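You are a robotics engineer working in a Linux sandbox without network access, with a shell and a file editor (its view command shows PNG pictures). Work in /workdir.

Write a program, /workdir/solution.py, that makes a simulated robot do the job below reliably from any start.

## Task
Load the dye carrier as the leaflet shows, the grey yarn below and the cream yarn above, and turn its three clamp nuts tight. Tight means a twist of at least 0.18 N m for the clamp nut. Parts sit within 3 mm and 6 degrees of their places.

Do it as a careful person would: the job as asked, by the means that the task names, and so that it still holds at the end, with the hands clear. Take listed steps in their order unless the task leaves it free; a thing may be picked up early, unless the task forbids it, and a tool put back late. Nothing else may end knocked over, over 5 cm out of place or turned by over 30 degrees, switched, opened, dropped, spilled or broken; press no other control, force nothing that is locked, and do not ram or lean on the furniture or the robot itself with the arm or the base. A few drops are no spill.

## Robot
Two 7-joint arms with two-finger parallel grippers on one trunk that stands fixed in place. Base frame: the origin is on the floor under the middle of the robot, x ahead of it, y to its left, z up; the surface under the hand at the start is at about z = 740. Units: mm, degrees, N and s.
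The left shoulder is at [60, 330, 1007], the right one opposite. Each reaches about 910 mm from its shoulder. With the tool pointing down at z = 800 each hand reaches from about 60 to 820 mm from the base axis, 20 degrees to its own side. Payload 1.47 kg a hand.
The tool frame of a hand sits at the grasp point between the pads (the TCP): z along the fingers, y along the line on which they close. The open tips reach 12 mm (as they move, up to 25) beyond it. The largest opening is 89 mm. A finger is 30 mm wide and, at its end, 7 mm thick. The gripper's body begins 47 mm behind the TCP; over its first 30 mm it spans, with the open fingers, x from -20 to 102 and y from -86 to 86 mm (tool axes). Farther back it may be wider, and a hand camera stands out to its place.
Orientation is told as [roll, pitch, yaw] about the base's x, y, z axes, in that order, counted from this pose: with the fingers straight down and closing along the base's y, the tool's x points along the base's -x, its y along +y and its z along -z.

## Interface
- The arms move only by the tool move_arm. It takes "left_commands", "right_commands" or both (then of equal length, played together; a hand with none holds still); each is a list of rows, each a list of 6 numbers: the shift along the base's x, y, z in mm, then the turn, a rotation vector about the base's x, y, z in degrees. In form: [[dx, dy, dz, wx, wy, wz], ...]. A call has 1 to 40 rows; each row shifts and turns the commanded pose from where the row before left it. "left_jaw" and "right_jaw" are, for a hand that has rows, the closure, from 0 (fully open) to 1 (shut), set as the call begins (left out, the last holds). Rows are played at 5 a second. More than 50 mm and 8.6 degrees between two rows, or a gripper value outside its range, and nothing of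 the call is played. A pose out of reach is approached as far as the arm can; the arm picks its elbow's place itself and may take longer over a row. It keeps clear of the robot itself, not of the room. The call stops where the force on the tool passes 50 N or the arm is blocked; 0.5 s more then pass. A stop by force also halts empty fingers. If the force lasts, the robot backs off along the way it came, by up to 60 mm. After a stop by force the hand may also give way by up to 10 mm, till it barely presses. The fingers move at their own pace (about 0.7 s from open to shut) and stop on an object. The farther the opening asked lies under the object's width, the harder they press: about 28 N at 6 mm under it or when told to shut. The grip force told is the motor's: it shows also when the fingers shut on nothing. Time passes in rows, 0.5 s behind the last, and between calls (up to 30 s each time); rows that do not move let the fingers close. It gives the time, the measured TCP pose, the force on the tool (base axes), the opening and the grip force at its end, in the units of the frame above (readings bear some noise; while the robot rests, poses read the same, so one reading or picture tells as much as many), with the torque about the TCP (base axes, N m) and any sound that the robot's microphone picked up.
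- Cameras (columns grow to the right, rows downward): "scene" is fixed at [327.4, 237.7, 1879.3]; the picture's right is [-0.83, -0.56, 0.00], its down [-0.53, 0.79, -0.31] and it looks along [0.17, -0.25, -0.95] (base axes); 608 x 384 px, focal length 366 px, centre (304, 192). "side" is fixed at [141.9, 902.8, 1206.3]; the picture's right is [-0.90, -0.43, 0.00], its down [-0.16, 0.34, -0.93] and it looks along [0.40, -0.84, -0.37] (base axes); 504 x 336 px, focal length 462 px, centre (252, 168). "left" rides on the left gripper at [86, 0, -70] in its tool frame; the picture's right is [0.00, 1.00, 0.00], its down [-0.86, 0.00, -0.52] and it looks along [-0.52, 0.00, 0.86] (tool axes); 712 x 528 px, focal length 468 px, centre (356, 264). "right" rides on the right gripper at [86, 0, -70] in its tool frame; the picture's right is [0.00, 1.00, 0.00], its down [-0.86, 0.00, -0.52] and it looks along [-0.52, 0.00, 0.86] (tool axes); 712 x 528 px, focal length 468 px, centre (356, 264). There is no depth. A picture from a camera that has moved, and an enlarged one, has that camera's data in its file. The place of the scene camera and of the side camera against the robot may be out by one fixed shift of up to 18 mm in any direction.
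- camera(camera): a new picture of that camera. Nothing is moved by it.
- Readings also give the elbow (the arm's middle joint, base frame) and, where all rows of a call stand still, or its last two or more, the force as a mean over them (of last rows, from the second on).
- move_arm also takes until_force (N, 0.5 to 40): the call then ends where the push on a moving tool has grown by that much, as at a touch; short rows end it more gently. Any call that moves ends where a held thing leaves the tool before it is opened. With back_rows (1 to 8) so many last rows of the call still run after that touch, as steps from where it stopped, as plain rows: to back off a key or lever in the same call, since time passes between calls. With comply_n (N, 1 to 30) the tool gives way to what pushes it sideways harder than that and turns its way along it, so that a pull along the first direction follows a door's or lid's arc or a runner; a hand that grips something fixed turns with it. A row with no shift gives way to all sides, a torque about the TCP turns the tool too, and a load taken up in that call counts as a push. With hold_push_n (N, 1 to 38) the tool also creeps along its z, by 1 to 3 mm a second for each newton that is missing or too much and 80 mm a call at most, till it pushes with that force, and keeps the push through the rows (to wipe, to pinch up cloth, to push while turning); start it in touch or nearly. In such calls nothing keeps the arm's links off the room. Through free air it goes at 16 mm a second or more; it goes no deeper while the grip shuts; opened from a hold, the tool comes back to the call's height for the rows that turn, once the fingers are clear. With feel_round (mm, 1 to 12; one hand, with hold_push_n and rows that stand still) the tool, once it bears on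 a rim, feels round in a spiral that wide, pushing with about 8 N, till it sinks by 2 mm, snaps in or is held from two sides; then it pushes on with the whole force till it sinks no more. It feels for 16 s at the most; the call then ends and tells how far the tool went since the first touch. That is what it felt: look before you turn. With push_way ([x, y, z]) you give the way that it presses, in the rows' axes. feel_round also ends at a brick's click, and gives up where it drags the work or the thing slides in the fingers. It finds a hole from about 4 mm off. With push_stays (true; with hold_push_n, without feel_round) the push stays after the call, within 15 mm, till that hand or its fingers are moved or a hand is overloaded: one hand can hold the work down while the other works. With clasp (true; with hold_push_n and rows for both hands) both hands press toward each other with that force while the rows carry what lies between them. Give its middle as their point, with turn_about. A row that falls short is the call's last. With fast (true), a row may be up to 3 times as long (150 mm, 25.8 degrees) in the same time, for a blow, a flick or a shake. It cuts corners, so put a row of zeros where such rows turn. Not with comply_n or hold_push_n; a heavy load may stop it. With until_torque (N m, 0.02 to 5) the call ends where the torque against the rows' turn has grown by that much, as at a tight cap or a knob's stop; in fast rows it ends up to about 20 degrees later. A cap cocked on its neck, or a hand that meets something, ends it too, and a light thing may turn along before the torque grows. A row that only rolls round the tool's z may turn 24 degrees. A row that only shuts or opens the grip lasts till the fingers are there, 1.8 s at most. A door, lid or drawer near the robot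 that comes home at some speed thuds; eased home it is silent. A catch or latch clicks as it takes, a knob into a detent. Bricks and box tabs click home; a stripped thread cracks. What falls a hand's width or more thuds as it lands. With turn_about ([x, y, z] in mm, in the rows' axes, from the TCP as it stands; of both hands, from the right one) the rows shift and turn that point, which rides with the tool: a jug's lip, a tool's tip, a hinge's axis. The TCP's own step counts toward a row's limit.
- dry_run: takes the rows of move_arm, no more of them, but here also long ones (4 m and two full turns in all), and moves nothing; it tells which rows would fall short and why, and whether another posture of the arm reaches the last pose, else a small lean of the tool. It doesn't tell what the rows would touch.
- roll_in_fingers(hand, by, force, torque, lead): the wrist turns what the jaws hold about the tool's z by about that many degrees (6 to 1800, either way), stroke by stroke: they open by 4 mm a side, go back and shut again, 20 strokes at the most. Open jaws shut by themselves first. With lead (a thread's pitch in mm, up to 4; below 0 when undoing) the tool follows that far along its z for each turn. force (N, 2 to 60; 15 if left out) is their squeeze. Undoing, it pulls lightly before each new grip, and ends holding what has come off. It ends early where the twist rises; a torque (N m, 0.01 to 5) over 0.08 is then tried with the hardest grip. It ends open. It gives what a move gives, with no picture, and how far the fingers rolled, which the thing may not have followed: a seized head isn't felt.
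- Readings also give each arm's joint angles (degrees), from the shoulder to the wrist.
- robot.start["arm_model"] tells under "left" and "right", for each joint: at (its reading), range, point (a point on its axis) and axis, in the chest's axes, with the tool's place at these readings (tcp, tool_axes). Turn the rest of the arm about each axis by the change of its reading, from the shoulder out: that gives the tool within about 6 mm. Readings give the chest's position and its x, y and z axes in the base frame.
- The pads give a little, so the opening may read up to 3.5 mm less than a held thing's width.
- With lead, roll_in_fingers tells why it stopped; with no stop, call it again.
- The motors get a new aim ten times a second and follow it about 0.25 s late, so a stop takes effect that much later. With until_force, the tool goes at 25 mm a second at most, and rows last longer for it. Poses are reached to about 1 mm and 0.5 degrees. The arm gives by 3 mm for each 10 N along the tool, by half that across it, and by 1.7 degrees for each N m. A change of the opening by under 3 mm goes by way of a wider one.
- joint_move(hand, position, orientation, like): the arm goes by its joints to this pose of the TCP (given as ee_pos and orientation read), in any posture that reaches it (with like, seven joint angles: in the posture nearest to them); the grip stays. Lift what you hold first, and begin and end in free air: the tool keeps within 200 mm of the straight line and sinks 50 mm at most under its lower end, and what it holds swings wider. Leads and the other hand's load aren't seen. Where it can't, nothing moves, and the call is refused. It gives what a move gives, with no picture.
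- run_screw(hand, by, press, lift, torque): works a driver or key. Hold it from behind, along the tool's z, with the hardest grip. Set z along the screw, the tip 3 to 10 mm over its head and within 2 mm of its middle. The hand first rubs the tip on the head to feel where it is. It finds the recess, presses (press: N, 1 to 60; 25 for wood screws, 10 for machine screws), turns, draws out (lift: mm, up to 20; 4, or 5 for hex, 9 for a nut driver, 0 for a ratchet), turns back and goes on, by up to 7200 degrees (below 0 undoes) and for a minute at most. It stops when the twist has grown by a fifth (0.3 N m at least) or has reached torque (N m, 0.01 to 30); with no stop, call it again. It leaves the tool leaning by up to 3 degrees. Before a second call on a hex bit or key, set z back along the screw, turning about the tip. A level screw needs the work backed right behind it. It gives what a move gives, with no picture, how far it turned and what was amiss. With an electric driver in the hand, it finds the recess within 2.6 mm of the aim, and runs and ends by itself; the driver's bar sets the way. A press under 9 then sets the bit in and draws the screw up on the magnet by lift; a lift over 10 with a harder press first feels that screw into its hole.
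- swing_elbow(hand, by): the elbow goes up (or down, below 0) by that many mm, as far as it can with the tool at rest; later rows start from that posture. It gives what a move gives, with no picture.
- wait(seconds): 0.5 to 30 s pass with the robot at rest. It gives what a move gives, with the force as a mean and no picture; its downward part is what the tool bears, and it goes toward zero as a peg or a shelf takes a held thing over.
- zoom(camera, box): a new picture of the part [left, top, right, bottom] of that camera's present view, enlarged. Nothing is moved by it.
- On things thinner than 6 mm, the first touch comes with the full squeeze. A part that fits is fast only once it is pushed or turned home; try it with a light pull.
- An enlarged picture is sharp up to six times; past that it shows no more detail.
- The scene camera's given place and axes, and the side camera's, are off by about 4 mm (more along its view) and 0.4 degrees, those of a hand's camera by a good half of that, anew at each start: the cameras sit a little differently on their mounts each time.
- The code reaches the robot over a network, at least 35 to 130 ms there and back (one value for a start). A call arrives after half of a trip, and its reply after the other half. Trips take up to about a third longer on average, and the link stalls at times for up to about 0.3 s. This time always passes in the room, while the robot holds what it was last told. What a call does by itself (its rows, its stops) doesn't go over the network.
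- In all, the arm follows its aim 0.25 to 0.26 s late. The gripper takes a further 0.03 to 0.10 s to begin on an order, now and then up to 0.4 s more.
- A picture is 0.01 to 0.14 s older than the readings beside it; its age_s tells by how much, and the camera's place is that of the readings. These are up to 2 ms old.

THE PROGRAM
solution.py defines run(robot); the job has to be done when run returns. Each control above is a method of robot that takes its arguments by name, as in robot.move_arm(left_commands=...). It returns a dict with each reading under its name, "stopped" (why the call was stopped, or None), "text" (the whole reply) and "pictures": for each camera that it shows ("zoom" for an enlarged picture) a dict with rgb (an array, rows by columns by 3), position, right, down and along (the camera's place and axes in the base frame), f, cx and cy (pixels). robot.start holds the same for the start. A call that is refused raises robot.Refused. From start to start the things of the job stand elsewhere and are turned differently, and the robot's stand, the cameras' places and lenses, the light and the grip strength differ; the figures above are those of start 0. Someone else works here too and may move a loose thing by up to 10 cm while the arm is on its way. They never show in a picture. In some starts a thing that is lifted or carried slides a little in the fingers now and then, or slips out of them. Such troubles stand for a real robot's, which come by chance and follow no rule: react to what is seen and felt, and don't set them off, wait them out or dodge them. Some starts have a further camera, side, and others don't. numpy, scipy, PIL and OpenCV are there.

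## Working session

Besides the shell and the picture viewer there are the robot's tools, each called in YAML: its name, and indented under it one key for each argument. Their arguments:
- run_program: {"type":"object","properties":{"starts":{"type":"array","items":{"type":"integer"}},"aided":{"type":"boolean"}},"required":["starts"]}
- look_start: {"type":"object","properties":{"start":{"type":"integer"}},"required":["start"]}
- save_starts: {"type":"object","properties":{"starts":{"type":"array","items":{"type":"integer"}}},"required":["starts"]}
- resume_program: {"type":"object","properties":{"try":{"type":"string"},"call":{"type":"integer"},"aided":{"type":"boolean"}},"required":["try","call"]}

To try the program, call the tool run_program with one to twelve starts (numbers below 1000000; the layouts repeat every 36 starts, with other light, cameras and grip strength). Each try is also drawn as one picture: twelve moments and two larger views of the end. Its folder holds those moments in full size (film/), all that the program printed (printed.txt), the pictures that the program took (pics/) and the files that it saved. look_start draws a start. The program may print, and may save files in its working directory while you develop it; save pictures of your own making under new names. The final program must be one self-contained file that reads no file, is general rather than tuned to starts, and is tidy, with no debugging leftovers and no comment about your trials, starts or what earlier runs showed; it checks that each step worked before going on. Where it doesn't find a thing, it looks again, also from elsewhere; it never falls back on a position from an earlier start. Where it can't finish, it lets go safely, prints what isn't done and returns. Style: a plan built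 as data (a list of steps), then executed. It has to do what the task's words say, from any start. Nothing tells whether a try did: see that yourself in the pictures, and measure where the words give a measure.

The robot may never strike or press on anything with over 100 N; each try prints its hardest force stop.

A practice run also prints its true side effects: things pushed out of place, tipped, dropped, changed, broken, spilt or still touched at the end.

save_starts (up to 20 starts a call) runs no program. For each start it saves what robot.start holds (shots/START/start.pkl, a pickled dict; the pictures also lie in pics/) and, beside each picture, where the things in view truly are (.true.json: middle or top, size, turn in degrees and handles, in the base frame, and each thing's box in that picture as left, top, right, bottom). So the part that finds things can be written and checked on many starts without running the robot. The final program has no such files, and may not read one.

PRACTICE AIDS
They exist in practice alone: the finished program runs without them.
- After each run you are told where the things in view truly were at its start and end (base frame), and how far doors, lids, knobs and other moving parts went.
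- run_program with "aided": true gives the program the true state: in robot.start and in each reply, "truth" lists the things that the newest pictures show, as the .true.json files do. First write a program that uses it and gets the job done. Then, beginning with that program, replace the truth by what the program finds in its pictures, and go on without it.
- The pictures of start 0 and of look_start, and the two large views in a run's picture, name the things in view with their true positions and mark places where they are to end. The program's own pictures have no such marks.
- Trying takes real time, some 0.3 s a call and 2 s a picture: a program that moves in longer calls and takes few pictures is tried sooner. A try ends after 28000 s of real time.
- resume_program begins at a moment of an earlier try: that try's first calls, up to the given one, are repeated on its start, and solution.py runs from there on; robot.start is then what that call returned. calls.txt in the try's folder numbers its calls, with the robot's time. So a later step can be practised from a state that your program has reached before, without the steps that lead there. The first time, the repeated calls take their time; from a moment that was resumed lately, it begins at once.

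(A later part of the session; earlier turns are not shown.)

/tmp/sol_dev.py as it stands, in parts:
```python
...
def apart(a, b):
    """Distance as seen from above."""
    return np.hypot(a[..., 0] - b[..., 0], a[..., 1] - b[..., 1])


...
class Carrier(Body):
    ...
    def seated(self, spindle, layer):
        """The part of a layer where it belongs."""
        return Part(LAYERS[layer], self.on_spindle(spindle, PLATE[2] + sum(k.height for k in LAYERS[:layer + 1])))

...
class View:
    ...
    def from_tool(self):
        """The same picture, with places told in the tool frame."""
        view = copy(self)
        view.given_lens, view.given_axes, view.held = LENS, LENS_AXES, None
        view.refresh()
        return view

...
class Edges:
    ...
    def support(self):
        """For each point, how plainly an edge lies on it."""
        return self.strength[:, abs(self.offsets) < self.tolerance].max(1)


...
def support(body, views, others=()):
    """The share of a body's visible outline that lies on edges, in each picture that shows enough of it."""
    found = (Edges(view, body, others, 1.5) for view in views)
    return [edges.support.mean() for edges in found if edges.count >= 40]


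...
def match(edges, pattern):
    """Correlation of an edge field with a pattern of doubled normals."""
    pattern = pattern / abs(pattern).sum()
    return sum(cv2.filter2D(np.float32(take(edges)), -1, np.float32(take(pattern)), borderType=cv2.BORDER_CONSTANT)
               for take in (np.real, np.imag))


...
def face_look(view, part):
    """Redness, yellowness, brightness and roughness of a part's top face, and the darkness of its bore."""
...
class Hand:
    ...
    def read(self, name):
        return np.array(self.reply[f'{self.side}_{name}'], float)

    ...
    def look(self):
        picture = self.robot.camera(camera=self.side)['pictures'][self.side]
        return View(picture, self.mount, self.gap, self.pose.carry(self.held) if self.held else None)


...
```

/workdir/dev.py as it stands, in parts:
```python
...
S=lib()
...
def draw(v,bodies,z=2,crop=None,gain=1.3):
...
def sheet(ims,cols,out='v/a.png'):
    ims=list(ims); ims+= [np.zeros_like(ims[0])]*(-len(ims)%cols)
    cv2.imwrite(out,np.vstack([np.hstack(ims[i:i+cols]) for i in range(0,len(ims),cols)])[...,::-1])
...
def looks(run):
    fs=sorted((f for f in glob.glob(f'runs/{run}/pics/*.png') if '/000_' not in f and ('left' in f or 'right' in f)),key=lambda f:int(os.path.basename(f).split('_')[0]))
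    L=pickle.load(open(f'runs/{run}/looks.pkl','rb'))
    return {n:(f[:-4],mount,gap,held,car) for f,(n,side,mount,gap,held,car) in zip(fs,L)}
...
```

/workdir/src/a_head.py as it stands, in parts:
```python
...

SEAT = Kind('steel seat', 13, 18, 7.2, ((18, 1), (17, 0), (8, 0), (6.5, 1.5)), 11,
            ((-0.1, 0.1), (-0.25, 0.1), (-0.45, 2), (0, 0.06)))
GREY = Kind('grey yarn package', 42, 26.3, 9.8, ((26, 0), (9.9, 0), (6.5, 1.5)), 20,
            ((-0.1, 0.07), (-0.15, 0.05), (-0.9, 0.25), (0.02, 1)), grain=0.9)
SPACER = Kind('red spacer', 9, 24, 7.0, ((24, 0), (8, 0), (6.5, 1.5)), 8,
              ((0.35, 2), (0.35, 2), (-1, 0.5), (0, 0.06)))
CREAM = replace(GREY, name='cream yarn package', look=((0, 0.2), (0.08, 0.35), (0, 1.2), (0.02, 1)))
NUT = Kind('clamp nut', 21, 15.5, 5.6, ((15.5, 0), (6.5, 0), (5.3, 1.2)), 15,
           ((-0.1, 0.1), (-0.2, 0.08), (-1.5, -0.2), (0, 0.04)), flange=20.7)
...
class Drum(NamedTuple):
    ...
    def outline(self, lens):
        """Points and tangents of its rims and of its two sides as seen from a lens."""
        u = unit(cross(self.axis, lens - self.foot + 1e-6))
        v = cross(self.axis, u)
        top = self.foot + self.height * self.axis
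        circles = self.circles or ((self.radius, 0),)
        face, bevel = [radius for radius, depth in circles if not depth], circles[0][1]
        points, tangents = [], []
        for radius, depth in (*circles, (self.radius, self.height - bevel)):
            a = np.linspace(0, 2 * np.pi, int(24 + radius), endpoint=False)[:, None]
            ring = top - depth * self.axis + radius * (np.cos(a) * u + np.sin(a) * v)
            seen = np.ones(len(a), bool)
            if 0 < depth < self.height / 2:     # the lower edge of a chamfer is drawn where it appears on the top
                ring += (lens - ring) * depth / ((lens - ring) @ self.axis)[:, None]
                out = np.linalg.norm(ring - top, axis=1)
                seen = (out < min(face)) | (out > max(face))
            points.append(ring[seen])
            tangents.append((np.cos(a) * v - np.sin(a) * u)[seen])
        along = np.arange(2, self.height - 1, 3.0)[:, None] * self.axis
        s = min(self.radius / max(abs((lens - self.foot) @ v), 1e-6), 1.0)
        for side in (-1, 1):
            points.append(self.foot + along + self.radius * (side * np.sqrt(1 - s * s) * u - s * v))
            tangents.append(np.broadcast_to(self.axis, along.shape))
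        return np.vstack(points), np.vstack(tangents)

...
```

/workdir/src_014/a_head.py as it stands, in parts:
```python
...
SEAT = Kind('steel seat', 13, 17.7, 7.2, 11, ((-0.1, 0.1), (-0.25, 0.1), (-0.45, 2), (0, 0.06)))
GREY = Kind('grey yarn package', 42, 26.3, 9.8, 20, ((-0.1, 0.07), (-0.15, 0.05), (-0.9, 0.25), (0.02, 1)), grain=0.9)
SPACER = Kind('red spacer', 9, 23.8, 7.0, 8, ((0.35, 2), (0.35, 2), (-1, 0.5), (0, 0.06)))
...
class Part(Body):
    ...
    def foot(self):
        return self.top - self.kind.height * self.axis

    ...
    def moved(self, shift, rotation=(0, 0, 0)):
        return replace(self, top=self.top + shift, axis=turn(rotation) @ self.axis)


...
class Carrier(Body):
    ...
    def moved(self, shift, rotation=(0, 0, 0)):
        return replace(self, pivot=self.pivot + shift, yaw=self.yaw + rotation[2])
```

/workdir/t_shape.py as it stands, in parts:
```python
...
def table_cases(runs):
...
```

```bash
cd /workdir && sed -i 's/((18, 1), (17, 0), (8, 0)/((18, 0.9), (17.1, 0), (8, 0)/; s/((15.5, 0), (6.5, 0), (5.3, 1.2))/((15.5, 0), (6.3, 0), (5.35, 1))/' src/a_head.py && cat > t_held.py <<'EOF'
from t_shape import *
from itertools import product
def cases(runs):
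    out=[]
    for run in runs:
        L=looks(run); nominal=None
        for l in open(f'runs/{run}/log.txt'):
            if ' pick ' in l: nominal=None
            m=re.match(r'\s*(\d+)\s+\S+\s+held ',l)
            if m and int(m[1]) in L:
                v=look(run,int(m[1])); nominal=nominal or v.heldpart
                out.append((run,int(m[1]),v,nominal))
    return out
pitch=lambda p: np.degrees(np.arctan2(p.axis[0],-p.axis[2]))
def d(p,n): return f'{p.foot[0]-n.foot[0]:5.1f}{p.foot[1]-n.foot[1]:5.1f}{p.foot[2]-n.foot[2]:5.1f}{pitch(p)-pitch(n):6.1f}'
if __name__=='__main__':
  for run,n,v,nom in cases(sys.argv[1:]):
    c=[v.from_tool()]
    sup=lambda p: np.mean(S.support(p,c) or 0)
    same,=S.fit([nom],c,[(0.7,.4,.7,.4,1,.4)],(1.5,1))
    free=max((S.fit([nom.moved(np.array([dx,0,dz]),(0,r,0))],c,[S.GRIPPED],(4,2,1,.8))[0] for dx,dz,r in product((-4,0,4),(0,5),(-12,0,12))),key=sup)
    print(run[-1],n,nom.kind.name[:5],f'{pitch(nom):3.0f} nom {sup(nom):.2f} | same {sup(same):.2f}',d(same,nom),f'| free {sup(free):.2f}',d(free,nom))
EOF
OMP_NUM_THREADS=1 python3 t_held.py 014_start0 014_start2 014_start4
```

```text
0 46 steel  24 nom 0.52 | same 0.51  -0.2 -0.1  0.4   0.1 | free 0.80  -0.1  0.1  5.5 -13.0
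0 48 steel  24 nom 0.52 | same 0.51  -0.5 -0.0  0.3  -0.0 | free 0.76   0.5  0.1  5.0 -13.7
0 70 steel  -0 nom 0.79 | same 0.80  -0.5  0.0  0.2  -0.4 | free 0.80  -1.5  0.0  1.0   0.2
0 72 steel  -0 nom 0.77 | same 0.78  -0.5  0.1  0.2  -0.5 | free 0.78  -1.4  0.1  1.0  -0.1
0 114 steel  32 nom 0.58 | same 0.62   0.1 -0.0  0.7  -0.7 | free 0.77  -0.1  0.0  2.3  -7.8
0 116 steel  32 nom 0.57 | same 0.63   0.4 -0.1  0.6  -1.0 | free 0.78  -0.2  0.0  2.5  -8.0
0 168 grey    0 nom 0.72 | same 0.76  -0.0 -0.0  0.7   0.0 | free 0.84  -1.5 -0.3  1.9   1.1
0 170 grey    0 nom 0.67 | same 0.77  -0.1  0.1  1.0   0.2 | free 0.83  -1.0  0.1  1.9   0.8
0 192 grey    0 nom 0.70 | same 0.71  -0.2 -0.0  0.4  -0.3 | free 0.80  -1.0  0.4  2.0  -2.7
0 194 grey    0 nom 0.74 | same 0.74  -0.3 -0.0  0.2  -0.0 | free 0.85  -0.6 -0.1  1.6  -2.9
0 218 grey    0 nom 0.68 | same 0.79  -1.0 -0.0 -0.0  -0.5 | free 0.79  -1.6 -0.1  0.8  -1.0
0 220 grey    0 nom 0.70 | same 0.82  -0.8  0.0 -0.3  -0.4 | free 0.81  -1.5  0.0  0.5  -0.5
0 246 red s   0 nom 0.76 | same 0.88  -0.5  0.0  0.7  -1.3 | free 0.88  -1.4  0.0  1.6  -0.9
0 248 red s   0 nom 0.71 | same 0.88  -0.5  0.0  0.7  -1.4 | free 0.88  -1.8  0.0  2.0  -0.6
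0 275 red s  -0 nom 0.78 | same 0.87  -0.4  0.0  0.6  -1.4 | free 0.87  -0.7  0.0  0.9  -1.7
0 277 red s  -0 nom 0.73 | same 0.86  -0.4  0.0  0.7  -1.3 | free 0.86  -1.4  0.0  1.6  -1.0
0 300 red s   0 nom 0.81 | same 0.87  -0.4  0.0  0.6  -1.0 | free 0.88  -1.3  0.0  1.4  -0.9
0 302 red s   0 nom 0.73 | same 0.89  -0.5  0.1  0.7  -1.4 | free 0.89  -1.6  0.0  1.8  -0.9
0 325 cream   0 nom 0.78 | same 0.72  -0.6 -0.2  0.0  -0.7 | free 0.83  -1.1  0.9  1.8  -4.3
0 327 cream   0 nom 0.85 | same 0.84  -0.1  0.4  0.0  -1.3 | free 0.85  -1.0  0.9  0.9  -1.7
0 338 cream   0 nom 0.81 | same 0.87  -0.3  0.3 -0.2  -0.9 | free 0.87  -0.8  0.4  0.2  -0.8
0 340 cream   0 nom 0.78 | same 0.86  -0.2  0.3 -0.1  -1.1 | free 0.85  -0.7  0.5  0.4  -1.4
0 364 cream  -0 nom 0.68 | same 0.82  -1.1 -0.4 -0.1   0.4 | free 0.83  -2.0 -0.5  0.0   1.0
0 366 cream  -0 nom 0.66 | same 0.74  -1.3 -0.3 -1.1   1.2 | free 0.83   0.2 -0.1  1.0  -6.9
0 375 cream  -0 nom 0.67 | same 0.83  -1.1 -0.4 -0.2   0.5 | free 0.83  -3.8 -0.5  1.0   2.0
0 377 cream  -0 nom 0.65 | same 0.73  -1.3 -0.2 -1.4   1.3 | free 0.83  -0.3 -0.1  1.2  -6.3
0 403 cream   8 nom 0.87 | same 0.81  -0.5 -0.2  0.4   0.5 | free 0.87  -0.0  0.0  0.3  -0.4
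0 405 cream   8 nom 0.89 | same 0.85  -0.4  0.0  0.2   0.6 | free 0.90  -0.5  0.1  0.3   0.1
0 426 clamp  -0 nom 0.42 | same 0.76  -1.0  0.2 -0.2  -0.1 | free 0.79  -1.8  0.3  0.5   0.1
0 428 clamp  -0 nom 0.48 | same 0.74  -0.8  0.1 -0.3  -0.3 | free 0.76  -2.0  0.2  0.6   0.4
0 474 clamp   8 nom 0.74 | same 0.75  -0.4 -0.0  0.4  -0.4 | free 0.78  -1.7  0.1  1.3   0.3
0 476 clamp   8 nom 0.75 | same 0.77  -0.7  0.0  0.6  -0.2 | free 0.75  -1.4  0.1  1.2  -0.1
0 525 clamp  -0 nom 0.79 | same 0.79  -0.5  0.0  0.4  -0.5 | free 0.81  -1.7  0.1  1.4  -0.0
0 527 clamp  -0 nom 0.73 | same 0.72  -0.5  0.0  0.4  -0.4 | free 0.75  -2.1  0.0  1.7   0.2
2 47 steel  40 nom 0.38 | same 0.87   1.5 -0.2  1.4  -0.1 | free 0.88   2.4 -0.2  1.6  -4.2
2 49 steel  40 nom 0.40 | same 0.79   1.3 -0.2  1.5  -0.1 | free 0.82   2.3 -0.3  1.7  -4.3
2 86 steel  24 nom 0.82 | same 0.84   0.4 -0.2  0.3   0.1 | free 0.85   0.1 -0.1  0.5   0.5
2 88 steel  24 nom 0.75 | same 0.78   0.4 -0.2  0.3   0.0 | free 0.79  -4.6 -0.3  2.2  11.0
2 99 steel  24 nom 0.75 | same 0.81   0.2 -0.2  0.7  -0.0 | free 0.82  -0.5 -0.2  1.3   0.4
2 101 steel  24 nom 0.73 | same 0.81   0.1 -0.2  0.7  -0.1 | free 0.82  -0.4 -0.2  1.2   0.2
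2 128 steel  -0 nom 0.81 | same 0.85  -0.4 -0.1 -0.2  -0.2 | free 0.85  -0.5 -0.1 -0.1  -0.1
2 130 steel  -0 nom 0.84 | same 0.87  -0.4 -0.1 -0.2  -0.2 | free 0.87  -0.7 -0.1  0.1   0.0
2 156 grey   -0 nom 0.80 | same 0.79  -0.8  0.2  0.0  -0.8 | free 0.84  -1.2  0.2  0.8  -1.7
2 158 grey   -0 nom 0.80 | same 0.81  -0.3 -0.1 -0.0  -1.5 | free 0.87  -1.0 -0.1  0.7  -2.2
2 179 grey   -0 nom 0.65 | same 0.73  -1.2 -0.2 -0.0  -0.8 | free 0.82  -2.4 -0.6  0.8   1.1
2 181 grey   -0 nom 0.65 | same 0.77  -1.2  0.0 -0.0  -1.1 | free 0.85  -1.8  0.1  0.8  -1.6
2 211 grey   -0 nom 0.72 | same 0.74  -1.4 -0.1 -0.1   0.3 | free 0.81  -3.1 -0.6  1.3   2.0
2 213 grey   -0 nom 0.78 | same 0.74  -0.5  0.1  0.4   0.6 | free 0.88  -1.7 -0.1  1.3  -2.2
2 237 red s  -0 nom 0.91 | same 0.90  -0.2 -0.1  0.2  -0.6 | free 0.90  -0.7 -0.2  0.6  -0.3
2 239 red s  -0 nom 0.91 | same 0.91  -0.2 -0.2  0.1  -0.6 | free 0.91  -0.2 -0.2  0.2  -0.8
2 260 red s  16 nom 0.62 | same 0.89   0.2 -0.1  1.0  -0.9 | free 0.88  -0.3 -0.1  1.5  -1.3
2 262 red s  16 nom 0.61 | same 0.88   0.3 -0.1  1.0  -1.0 | free 0.88  -0.2 -0.1  1.5  -1.6
2 287 red s  -0 nom 0.77 | same 0.83  -0.6 -0.1  0.3  -0.7 | free 0.82  -1.2 -0.1  0.9   0.2
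2 289 red s  -0 nom 0.78 | same 0.85  -0.5 -0.0  0.2  -0.7 | free 0.85  -1.0 -0.0  0.8  -0.6
2 312 cream  -0 nom 0.78 | same 0.76  -0.2 -0.1 -0.2  -0.2 | free 0.82  -0.4 -0.2  0.9  -2.7
2 314 cream  -0 nom 0.81 | same 0.73  -0.0  0.1 -0.6   0.0 | free 0.83  -0.5 -0.5  1.1  -3.0
2 336 cream   0 nom 0.81 | same 0.84  -1.0 -0.3  0.5   0.9 | free 0.84  -1.5 -0.3  0.7   1.0
2 338 cream   0 nom 0.77 | same 0.80  -1.1 -0.2  0.2   1.1 | free 0.81  -1.7  0.1  0.5   1.4
2 360 cream  -0 nom 0.82 | same 0.86  -0.3 -0.4  0.1  -0.4 | free 0.86  -0.6 -0.2  0.7  -1.6
2 362 cream  -0 nom 0.84 | same 0.78   0.1 -0.2 -0.0  -1.6 | free 0.87  -0.5 -0.4  0.6  -1.5
2 389 clamp   0 nom 0.65 | same 0.76   0.3 -0.1  0.7  -0.5 | free 0.77  -1.0 -0.1  1.7   0.1
2 391 clamp   0 nom 0.69 | same 0.75   0.2 -0.1  0.7  -0.4 | free 0.77  -0.8 -0.2  1.5   0.1
2 436 clamp   8 nom 0.62 | same 0.83  -0.1 -0.2  0.9   0.0 | free 0.83  -0.7 -0.2  1.4   0.4
2 438 clamp   8 nom 0.63 | same 0.81  -0.0 -0.1  0.9  -0.1 | free 0.81  -0.7 -0.2  1.5   0.2
2 511 clamp   8 nom 0.77 | same 0.81  -0.5 -0.1  0.1  -0.1 | free 0.81  -0.9 -0.1  0.4   0.1
2 513 clamp   8 nom 0.77 | same 0.82  -0.4 -0.0 -0.0  -0.2 | free 0.82  -0.7 -0.0  0.4  -0.7
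4 53 steel  24 nom 0.47 | same 0.87  -1.4  0.1 -0.7   0.0 | free 0.88  -1.7  0.1 -0.3  -0.3
4 55 steel  24 nom 0.52 | same 0.83  -1.4  0.1 -0.7   0.1 | free 0.84  -6.4 -0.0  1.0  11.8
4 64 steel  24 nom 0.51 | same 0.85  -1.4  0.1 -0.6   0.3 | free 0.86  -2.3  0.1 -0.0   1.4
4 66 steel  24 nom 0.49 | same 0.88  -1.5  0.0 -0.6   0.3 | free 0.88  -2.1  0.0  0.0   0.5
4 74 steel  24 nom 0.52 | same 0.85  -1.2  0.0 -0.9   1.4 | free 0.87  -2.6  0.0 -0.5   5.0
4 76 steel  24 nom 0.55 | same 0.91  -1.4  0.0 -0.8   1.6 | free 0.91  -2.3  0.1 -0.6   4.5
4 106 steel   0 nom 0.72 | same 0.77  -0.5  0.0 -0.2  -0.4 | free 0.78  -1.1  0.0  0.4  -0.2
4 108 steel   0 nom 0.67 | same 0.73  -0.4  0.0 -0.2  -0.4 | free 0.73  -0.6  0.0 -0.0  -0.5
4 149 steel   0 nom 0.75 | same 0.81  -0.5  0.1 -0.1  -0.4 | free 0.82  -1.4  0.1  0.7   0.3
4 151 steel   0 nom 0.82 | same 0.85  -0.5  0.1 -0.1  -0.3 | free 0.85  -0.7  0.1  0.1  -0.4
4 176 grey    0 nom 0.72 | same 0.78  -0.9  0.2 -0.0  -0.8 | free 0.89  -1.4  0.3  0.9  -2.9
4 178 grey    0 nom 0.75 | same 0.75  -0.2  0.0 -0.3  -1.2 | free 0.89  -0.9  0.1  0.6  -2.9
```

```bash
cd /workdir && cat > /tmp/t.py <<'EOF'
import sys; sys.path.insert(0,'/workdir')
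from t_held import *
ims=[]
for run,n,v,nom in cases(['014_start0','014_start4','014_start2']):
    if (run[-1],n) not in (('0',366),('4',178),('0',325),('2',314)): continue
    c=[v.from_tool()]
    sup=lambda p: np.mean(S.support(p,c) or 0)
    same,=S.fit([nom],c,[(0.7,.4,.7,.4,1,.4)],(1.5,1))
    free=max((S.fit([nom.moved(np.array([dx,0,dz]),(0,r,0))],c,[S.GRIPPED],(4,2,1,.8))[0] for dx,dz,r in product((-4,0,4),(0,5),(-12,0,12))),key=sup)
    ims.append([draw(c[0],[p],1.5,(nom.middle,200),1.0) for p in (same,free)])
sheet([i[0] for i in ims]+[i[1] for i in ims],4)
EOF
OMP_NUM_THREADS=1 python3 /tmp/t.py
```

```text
(no output)
```

View /workdir/v/a.png

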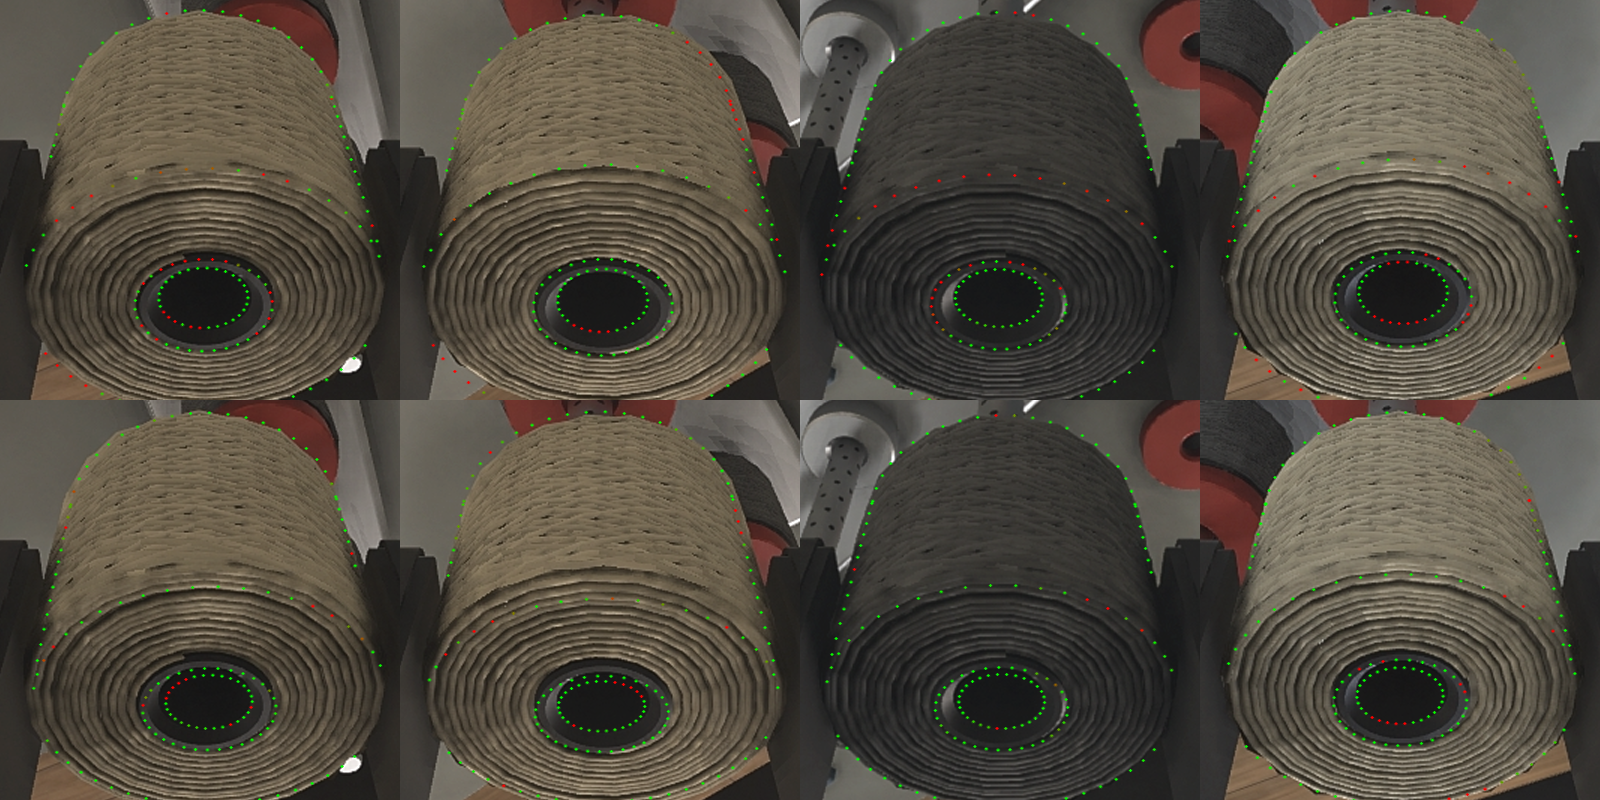

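```bash
cd /workdir && cat > /tmp/t.py <<'EOF'
import sys; sys.path.insert(0,'/workdir')
from t_held import *
from dataclasses import replace
C=[(v.from_tool(),nom) for run,n,v,nom in cases(['014_start0','014_start4','014_start2']) if nom.kind.height==42]
def ev(circles,R=26.3,grain=.9):
    out=[]
    for c,nom in C:
        nom=replace(nom,kind=replace(nom.kind,circles=circles,radius=R,grain=grain)); c=[c]
        sup=lambda p: np.mean(S.support(p,c) or 0)
        same,=S.fit([nom],c,[(0.7,.4,.7,.4,1,.4)],(1.5,1))
        free=max((S.fit([nom.moved(np.array([dx,0,dz]),(0,r,0))],c,[S.GRIPPED],(4,2,1))[0] for dx,dz,r in ((0,0,0),(0,4,10),(0,4,-10),(4,0,0),(-4,0,0))),key=sup)
        out.append([sup(same),sup(free),*(free.foot-nom.foot)[[0,2]],pitch(free)-pitch(nom)])
    print(circles[:-2],R,grain,np.mean(out,0),np.std(out,0),np.max(np.array(out)[:,1]-np.array(out)[:,0]).round(2),flush=True)
e=((9.9,0),(6.5,1.5))
ev(((26,0),*e))
for r in (25.4,24.8): ev(((r,0),*e))
for r,d in ((25.3,1.5),(24.7,1.5),(24.7,2.5),(24.2,2.5)): ev(((26.3,d),(r,0),*e))
ev(((26.3,1.5),(24.7,0),*e),grain=.7)
EOF
OMP_NUM_THREADS=1 python3 /tmp/t.py
```

```text
((26, 0),) 26.3 0.9 [ 0.78  0.83 -1.17  0.89 -1.19] [0.05 0.03 0.61 0.65 1.62] 0.14
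((25.4, 0),) 26.3 0.9 [ 0.79  0.82 -0.68  0.21 -0.88] [0.05 0.04 1.15 0.86 2.09] 0.11
((24.8, 0),) 26.3 0.9 [ 0.77  0.8  -0.59 -0.53  0.19] [0.05 0.04 0.61 0.99 1.45] 0.09
((26.3, 1.5), (25.3, 0)) 26.3 0.9 [ 0.75  0.78  0.18 -0.14 -1.89] [0.04 0.03 0.62 0.84 1.89] 0.13
((26.3, 1.5), (24.7, 0)) 26.3 0.9 [ 0.74  0.77  0.3  -0.35 -1.98] [0.04 0.03 0.78 1.61 2.32] 0.12
((26.3, 2.5), (24.7, 0)) 26.3 0.9 [ 0.73  0.77  0.65 -0.5  -1.61] [0.04 0.04 0.68 1.69 2.65] 0.12
((26.3, 2.5), (24.2, 0)) 26.3 0.9 [ 0.71  0.76  0.94 -0.95 -2.02] [0.04 0.04 0.7  1.77 2.53] 0.18
((26.3, 1.5), (24.7, 0)) 26.3 0.7 [ 0.77  0.79  0.26 -0.77 -0.98] [0.04 0.03 0.58 0.72 1.61] 0.09
```

```bash
cd /workdir && python3 - <<'EOF'
p='src/a_head.py'; s=open(p).read()
s=s.replace("""        face, bevel = [radius for radius, depth in circles if not depth], circles[0][1]
""","""        face = [radius for radius, depth in circles if not depth]
        bevel = self.radius - max(face)
""")
open(p,'w').write(s)
s=open('/tmp/t.py').read(); s=s[:s.index("ev(((26,0)")]
s+='''
for r in (25.6,25.2,24.8):
  for g in (.9,.7,.55): ev(((r,0),*e),grain=g)
ev(((25.2,0),(9.9,0),(8.2,0),(6.5,1.5)),grain=.7)
ev(((25.2,0),(9.9,0),(6.8,1.5)),grain=.7)
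ev(((25.2,0),(10.1,0),(6.7,1.2)),R=26.5,grain=.7)
'''
open('/tmp/t.py','w').write(s)
EOF
OMP_NUM_THREADS=1 python3 /tmp/t.py
```

```text
((25.6, 0),) 26.3 0.9 [ 0.79  0.83 -0.34  0.22 -1.32] [0.04 0.04 1.04 0.85 1.91] 0.12
((25.6, 0),) 26.3 0.7 [ 0.82  0.85 -0.38  0.1  -1.41] [0.05 0.04 0.52 0.5  1.04] 0.14
((25.6, 0),) 26.3 0.55 [ 0.82  0.85 -0.4   0.04 -1.25] [0.05 0.05 0.52 0.47 0.75] 0.08
((25.2, 0),) 26.3 0.9 [ 0.79  0.81  0.01 -0.38 -0.78] [0.05 0.04 1.   0.79 1.72] 0.11
((25.2, 0),) 26.3 0.7 [ 0.82  0.84 -0.06 -0.38 -0.82] [0.05 0.04 0.53 0.48 0.87] 0.08
((25.2, 0),) 26.3 0.55 [ 0.83  0.85 -0.   -0.46 -1.02] [0.05 0.05 0.54 0.5  0.71] 0.1
((24.8, 0),) 26.3 0.9 [ 0.77  0.8   0.29 -0.58 -0.83] [0.05 0.04 0.93 1.33 2.23] 0.1
((24.8, 0),) 26.3 0.7 [ 0.81  0.83  0.22 -0.83 -0.4 ] [0.05 0.04 0.57 0.67 0.87] 0.09
((24.8, 0),) 26.3 0.55 [ 0.84  0.85  0.3  -0.93 -0.7 ] [0.05 0.04 0.57 0.52 0.92] 0.07
((25.2, 0), (9.9, 0)) 26.3 0.7 [ 0.82  0.84 -0.   -0.42 -1.04] [0.04 0.04 0.56 0.58 0.66] 0.08
((25.2, 0),) 26.3 0.7 [ 0.81  0.83 -0.18 -0.3  -0.53] [0.05 0.04 0.63 0.51 1.31] 0.09
((25.2, 0),) 26.5 0.7 [ 0.82  0.84 -0.54 -0.04 -0.22] [0.05 0.04 0.57 0.55 0.99] 0.07
```

```bash
cd /workdir && sed -i 's/26.3, 9.8, ((26, 0), (9.9, 0), (6.5, 1.5)), 20/26.4, 9.8, ((25.2, 0), (10, 0), (8.2, 0), (6.6, 1.4)), 20/; s/grain=0.9)/grain=0.65)/; s/13, 18, 7.2, ((18, 0.9), (17.1, 0)/13, 17.9, 7.2, ((17.9, 0.9), (17, 0)/; s/9, 24, 7.0, ((24, 0)/9, 23.8, 7.0, ((23.8, 0)/; s/21, 15.5, 5.6, ((15.5, 0)/21, 15.35, 5.6, ((15.35, 0)/' src/a_head.py && cat > solution.py <<'EOF'
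import numpy as np
def run(robot):
    f=open('log.txt','w',buffering=1)
    p0=np.array(robot.start['left_ee_pos']); o0=np.array(robot.start['left_orientation']); st={'r':robot.start}
    from scipy.spatial.transform import Rotation as R
    def mv(d,n=1,tag=None,rot=(0,0,0),**k):
        r=st['r']=robot.move_arm(left_commands=[[*(np.array(d)/n),*(np.array(rot)/n)]]*n,**k)
        if tag: print(tag,np.round(r['left_ee_pos']-p0,1),np.round(r['left_orientation']-o0,1),'F',r['left_ft_force'],'T',r['left_torque'],r['left_finger_gap'],'t',r['time_s'],(r['stopped'] or '')[:70],file=f)
        return r
    def home(off):
        mv([0,0,p0[2]-st['r']['left_ee_pos'][2]+2],12,comply_n=3)
        for i in range(3):
            r=st['r']; rot=(R.from_euler('xyz',o0,degrees=True)*R.from_euler('xyz',r['left_orientation'],degrees=True).inv()).as_rotvec(degrees=True)
            mv(p0+off-r['left_ee_pos'],2,rot=rot)
    for off in ([0,0,0],[1.5,0,0],[0,-2.3,0],[3.5,0,0]):
        home(np.array(off,float)); mv([0,0,-80],16,f'comply {off}',comply_n=2,until_force=10)
        home(np.array(off,float))
        for i in range(5):
            left=p0[2]-80-st['r']['left_ee_pos'][2]
            if not mv([0,0,left],max(int(-left/5),1),f'  plain {off}',until_force=7)['stopped']: break
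    home(np.array([5,0,0.])); mv([0,0,-10],2,'touch',until_force=4)
    r=mv([0,0,0],3,'feel',hold_push_n=6,feel_round=6,push_way=[0,0,-1]); print([l for l in r['text'].split('\n') if 'left_' not in l and 'right_' not in l and 'chest' not in l],file=f)
EOF
```

```text
(no output)
```

resume_program:
  try: "014_start2"
  call: 163

```text
start 2: the program ran to its end; ended at 433 s after 62 calls; force stops 0; side effects: dye carrier is still touched; dye grey is still touched; picture: runs/016_start2/film.png
truly, at the start (base frame, mm): dye carrier middle [575.0, 147.0, 809.0], turned -78.0 degrees; grey yarn package middle [720.0, 209.0, 761.0], turned 65.0 degrees; grey yarn package middle [460.0, 234.0, 761.0], turned -95.0 degrees; grey yarn package middle [649.0, 563.0, 761.0], turned -88.0 degrees; cream yarn package middle [665.0, 463.0, 770.0], turned -139.0 degrees; cream yarn package middle [504.0, 461.0, 770.0], turned -99.0 degrees; cream yarn package middle [579.0, 348.0, 770.0], turned -64.0 degrees; steel seat middle [743.0, -176.0, 753.0], turned -120.0 degrees; red spacer middle [769.0, -74.0, 744.0], turned -172.0 degrees; steel seat middle [452.0, -75.0, 746.0], turned 131.0 degrees; red spacer middle [455.0, 58.0, 744.0], turned 140.0 degrees; steel seat middle [894.0, -196.0, 746.0], turned 67.0 degrees; red spacer middle [638.0, -71.0, 744.0], turned -47.0 degrees; clamp nut middle [686.0, -267.0, 759.0], turned -142.0 degrees; clamp nut middle [643.0, -417.0, 750.0], turned 99.0 degrees; clamp nut middle [733.0, 45.0, 750.0], turned -174.0 degrees
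truly, at the end (base frame, mm): dye carrier middle [575.0, 147.0, 809.0], turned -78.0 degrees; grey yarn package middle [720.0, 209.0, 761.0], turned 65.0 degrees; grey yarn package middle [594.0, 64.0, 830.0], turned -162.0 degrees; grey yarn package middle [649.0, 563.0, 761.0], turned -88.0 degrees; cream yarn package middle [665.0, 463.0, 770.0], turned -139.0 degrees; cream yarn package middle [504.0, 461.0, 770.0], turned -99.0 degrees; cream yarn package middle [579.0, 348.0, 770.0], turned -64.0 degrees; steel seat middle [575.0, 146.0, 770.0], turned -129.0 degrees; red spacer middle [769.0, -74.0, 744.0], turned -172.0 degrees; steel seat middle [557.0, 230.0, 770.0], turned 168.0 degrees; red spacer middle [455.0, 58.0, 744.0], turned 140.0 degrees; red spacer middle [638.0, -71.0, 744.0], turned -47.0 degrees; clamp nut middle [684.0, -267.0, 759.0], turned -142.0 degrees; clamp nut middle [643.0, -417.0, 750.0], turned 99.0 degrees; clamp nut middle [733.0, 45.0, 750.0], turned -174.0 degrees; carrier parts board middle [592.0, -231.0, 744.0], turned -90.0 degrees
```

```bash
cd /workdir && cut -c1-300 runs/016_start2/log.txt | sed 's/  */ /g'
```

```text
comply [0, 0, 0] [ -2.9 1.2 -70.4] [-0.1 0.6 0. ] F [0.1, -1.2, 1.0] T [0.03, 0.02, 0.04] 52.6 t 345.0 stopped in row 16 (left hand): the force on the tool changed by as muc
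 plain [0, 0, 0] [ -1.1 0.4 -16.2] [0. 0. 0.] F [-2.4, 0.3, -2.2] T [-0.05, 0.0, 0.03] 52.6 t 352.7 stopped in row 5 (left hand): the force on the tool changed by as much
 plain [0, 0, 0] [ -1.8 0.8 -37.2] [ 0.1 -0.1 0. ] F [-3.1, 2.2, -0.1] T [-0.03, -0.02, -0.01] 52.6 t 354.6 stopped in row 6 (left hand): the force on the tool changed by as much
 plain [0, 0, 0] [ -1.7 0.8 -37.3] [ 0.1 -0.1 0. ] F [-5.5, 2.8, 2.0] T [-0.05, 0.05, -0.02] 52.6 t 355.6 stopped in row 2 (left hand): the force on the tool changed by as much
 plain [0, 0, 0] [ -1.7 0.7 -36.8] [ 0.1 -0.1 0. ] F [-4.6, 2.7, 0.5] T [-0.03, 0.01, 0.01] 52.6 t 356.7 stopped in row 2 (left hand): the force on the tool changed by as much
 plain [0, 0, 0] [ -1.2 0.1 -70.3] [0.1 0. 0. ] F [-4.3, 1.7, -0.3] T [-0.02, -0.1, 0.02] 52.6 t 359.1 stopped in row 8 (left hand): the force on the tool changed by as much
comply [1.5, 0, 0] [ 1.7 -0.2 -2.2] [-0.4 -0.2 0. ] F [-0.7, 0.1, -0.7] T [0.03, 0.03, -0.05] 52.6 t 366.3 stopped in row 3 (left hand): the force on the tool changed by as much
 plain [1.5, 0, 0] [ 0.4 -0.6 -3.1] [ 0.1 -0.1 0. ] F [-1.3, 0.1, -0.3] T [0.02, 0.02, -0.06] 52.6 t 373.5 stopped in row 3 (left hand): the force on the tool changed by as much
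 plain [1.5, 0, 0] [ 0.4 -0.6 -3. ] [ 0.1 -0.1 0. ] F [-0.7, 0.5, -0.2] T [0.0, 0.01, 0.0] 52.6 t 374.6 stopped in row 3 (left hand): the force on the tool changed by as much
 plain [1.5, 0, 0] [ 0.3 -0.6 -3.2] [ 0.1 -0.1 0. ] F [-1.3, 0.2, 0.0] T [0.01, 0.05, -0.03] 52.6 t 375.8 stopped in row 3 (left hand): the force on the tool changed by as much
 plain [1.5, 0, 0] [ 0.3 -0.6 -3.2] [ 0.1 -0.1 0. ] F [-2.3, 1.3, 1.6] T [0.04, 0.09, 0.01] 52.6 t 376.8 stopped in row 2 (left hand): the force on the tool changed by as much
 plain [1.5, 0, 0] [ 0.2 -0.6 -3.3] [ 0.1 -0.1 0. ] F [-2.7, 1.4, 1.0] T [0.04, 0.02, 0.02] 52.6 t 377.9 stopped in row 2 (left hand): the force on the tool changed by as much
comply [0, -2.3, 0] [ -0.8 -0.1 -15.2] [ 0. -0.1 0. ] F [0.0, 1.3, 0.6] T [0.02, 0.01, -0.02] 52.6 t 385.6 stopped in row 6 (left hand): the force on the tool changed by as much
 plain [0, -2.3, 0] [-0.5 -1. -4.1] [ 0. -0.1 0.1] F [-1.1, 2.7, 0.6] T [0.04, 0.06, 0.0] 52.6 t 392.8 stopped in row 3 (left hand): the force on the tool changed by as much
 plain [0, -2.3, 0] [ -0.3 -0.9 -14.4] [-0.1 -0.4 0.2] F [-3.5, 3.3, 1.9] T [0.07, 0.03, -0.02] 52.6 t 394.3 stopped in row 4 (left hand): the force on the tool changed by as much
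 plain [0, -2.3, 0] [ -0.3 -0.9 -14.5] [-0.2 -0.7 0.4] F [-3.1, 2.6, 2.1] T [0.04, 0.07, 0.01] 52.6 t 395.3 stopped in row 2 (left hand): the force on the tool changed by as much
 plain [0, -2.3, 0] [ -0.3 -0.9 -14.4] [-0.2 -0.3 0.2] F [-3.0, 4.1, 1.8] T [0.07, 0.09, 0.0] 52.6 t 396.3 stopped in row 2 (left hand): the force on the tool changed by as much
 plain [0, -2.3, 0] [ -0.4 -0.9 -14.4] [-0.3 -0.3 0.3] F [-1.0, 3.2, 1.2] T [0.05, 0.05, -0.02] 52.6 t 397.4 stopped in row 2 (left hand): the force on the tool changed by as much
comply [3.5, 0, 0] [ 3.4 0. -1.2] [-0.3 0. -0.2] F [-0.2, -0.5, -0.2] T [0.01, 0.08, -0.01] 52.6 t 404.7 stopped in row 3 (left hand): the force on the tool changed by as much
 plain [3.5, 0, 0] [ 3.2 0.1 -1.3] [ 0.1 0.1 -0.2] F [-0.2, 0.2, 0.4] T [-0.02, 0.0, 0.02] 52.6 t 411.9 stopped in row 3 (left hand): the force on the tool changed by as much
 plain [3.5, 0, 0] [ 3.4 -0.1 -1.3] [ 0.2 0.1 -0.2] F [0.0, -0.1, 1.1] T [-0.01, 0.01, -0.03] 52.6 t 413.0 stopped in row 3 (left hand): the force on the tool changed by as much
 plain [3.5, 0, 0] [ 3.5 0. -1.3] [ 0.1 0.1 -0.2] F [-1.0, 0.3, 0.8] T [0.02, 0.0, 0.03] 52.6 t 414.2 stopped in row 3 (left hand): the force on the tool changed by as much
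 plain [3.5, 0, 0] [ 3.3 0.2 -1.3] [ 0.2 0.1 -0.2] F [-0.3, -0.4, 0.1] T [0.0, -0.01, 0.02] 52.6 t 415.3 stopped in row 3 (left hand): the force on the tool changed by as much
 plain [3.5, 0, 0] [ 3.4 0.3 -1.3] [ 0.1 0.1 -0.2] F [0.2, 0.5, 0.6] T [0.0, 0.0, 0.02] 52.6 t 416.4 stopped in row 2 (left hand): the force on the tool changed by as much
touch [ 5.4 0.5 -1.1] [-0.3 0. -0.2] F [0.2, -0.3, 0.0] T [0.01, 0.01, 0.0] 52.6 t 423.5 stopped in row 2 (left hand): the force on the tool changed by as much
feel [ -1.3 1. -70.2] [ 0.5 -0.1 -0.2] F [-0.2, -0.1, 1.4] T [0.04, -0.04, -0.04] 52.6 t 432.8 stopped in row 3 (left hand): it sank and bears again, or is held from
['time_s: 432.8', "left joints allow a turn about the tool's z of: [200.0, -200.0]", 'the left tool went since the first touch: [-6.9, 0.6, -69.0]', 'stopped in row 3 (left hand): it sank and bears again, or is held from two sides; the commanded pose is now the measured one']
```

```bash
cd /workdir && cat > t_seat.py <<'EOF'
from t_held import *
from dataclasses import replace
runs=sys.argv[1:]
pos={};neg={};lk={}
def score(v,car,sp,layer):
    e=car.seated(sp,layer); p,=S.fit([e],[v],[(0.7,0.7,2,0.5,0.5,0.5)],(3,1.5),[car])
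    return np.mean(S.support(p,[v],[car]) or -1),p.top[2]-e.top[2],p
for run in runs:
    L=looks(run)
    for l in open(f'runs/{run}/log.txt'):
        m=re.match(r'\s*(\d+)\s+\S+\s+seated True',l)
        if not m: continue
        v=look(run,int(m[1])); car=v.car
        sp=min(range(3),key=lambda s:S.apart(car.tip(s),v.tcp)); layer=car.loads[sp]
        s,dz,p=score(v,car,sp,layer); pos.setdefault(layer,[]).append((s,dz)); lk.setdefault(layer,[]).append(S.face_look(v,p))
        if layer<4:
            c2=replace(car,loads=[x+(i==sp) for i,x in enumerate(car.loads)]); neg.setdefault(layer+1,[]).append(score(v,c2,sp,layer+1)[:2])
        for o in range(3):
            if car.loads[o]==0 and o!=sp: neg.setdefault(0,[]).append(score(v,car,o,0)[:2])
for layer in range(5):
    print(S.LAYERS[layer].name,'pos',np.array(pos[layer]).T.round(2).tolist(),'neg',np.array(neg[layer])[:,0])
print('close looks (min/max of red, yellow, bright, rough, bore)')
C=table_cases(runs)
for k in S.LAYERS:
    a=np.array([S.face_look(look(run,m),p) for run,n,p in C if p.kind is k for m in (n-2,n) if m in looks(run)]); print(k.name,a.min(0),a.max(0),k.look)
EOF
OMP_NUM_THREADS=1 python3 t_seat.py 014_start0 014_start2 014_start4; sed -n 1,40p t_bench.py
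```

```text
steel seat pos [[0.81, 0.64, 0.78, 0.81, 0.88, 0.78, 0.93, 0.77, 0.77], [0.56, -0.12, 0.6, 0.38, 0.63, 0.17, 0.47, 0.31, 0.91]] neg [ 0.19 -1.    0.17  0.11  0.15  0.26  0.31  0.19  0.25]
grey yarn package pos [[0.81, 0.83, 0.88, 0.85, 0.86, 0.83, 0.8], [1.4, 1.94, 2.56, 2.56, 1.74, 2.11, 1.85]] neg [0.26 0.29 0.4  0.24 0.41 0.39 0.38 0.27 0.3 ]
red spacer pos [[0.86, 0.89, 0.85, 0.86, 0.88, 0.89], [0.32, 0.5, 0.57, 0.87, 1.03, 0.99]] neg [0.66 0.71 0.8  0.77 0.7  0.8  0.72]
cream yarn package pos [[0.77, 0.75, 0.83, 0.76, 0.83, 0.83], [1.63, -0.94, 1.0, 0.78, 1.74, 1.91]] neg [0.37 0.36 0.33 0.33 0.35 0.36]
clamp nut pos [[0.87, 0.86, 0.87, 0.85, 0.85, 0.9], [1.04, 1.11, 0.64, 0.9, 0.62, 1.15]] neg [0.72 0.73 0.72 0.75 0.74 0.75]
close looks (min/max of red, yellow, bright, rough, bore)
steel seat [-0.01 -0.08  0.04  0.01  0.85] [0.02 0.01 0.81 0.01 1.3 ] ((-0.1, 0.1), (-0.25, 0.1), (-0.45, 2), (0, 0.06))
grey yarn package [ 0.   -0.03 -0.42  0.09  0.61] [ 0.02 -0.01 -0.29  0.22  0.99] ((-0.1, 0.07), (-0.15, 0.05), (-0.9, 0.25), (0.02, 1))
red spacer [ 0.65  0.69 -0.35  0.01  0.6 ] [ 0.74  0.8  -0.11  0.01  0.79] ((0.35, 2), (0.35, 2), (-1, 0.5), (0, 0.06))
cream yarn package [0.06 0.15 0.18 0.18 1.15] [0.07 0.19 0.42 0.26 1.39] ((0, 0.2), (0.08, 0.35), (0, 1.2), (0.02, 1))
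clamp nut [-0.   -0.06 -0.64  0.01  0.38] [ 0.02 -0.02 -0.32  0.01  0.7 ] ((-0.1, 0.1), (-0.2, 0.08), (-1.5, -0.2), (0, 0.04))
from dev import *
import time,sys
def report(s,B):
    T=true_parts(s); out=[]; E=[]
    for q,t in T:
        c=[p for p in B.parts if p.kind is q.kind and S.apart(p.middle,q.middle)<15]
        if not c: out.append(f'MISS {q.kind.name}{q.top}'); continue
        p=c[0]; E.append([*(p.middle-q.middle),p.tilt-t,B.trust[p]])
    for p in B.parts:
        if not any(p.kind is q.kind and S.apart(p.middle,q.middle)<15 for q,t in T): out.append(f'FALSE {p.kind.name}{p.top} {B.trust[p]:.2f}')
    E=np.array(E); tc=true_carrier(s)
    print(s,'max',abs(E[:,:4]).max(0),'mean',E[:,:3].mean(0),'trust',np.sort(E[:,4])[:3],'car',B.carrier.pivot-tc.pivot,round((B.carrier.yaw-tc.yaw+90)%180-90,1),out)
if __name__=='__main__':
  for s in map(int,sys.argv[1:]):
    V,M=run_views(f'{os.environ.get("R","010")}_start{s}',start=False); t0=time.time()
    B=S.Bench(); B.calibrate(V,list(M.values())); print(round(time.time()-t0),M['left'],M['right']); report(s,B)
```

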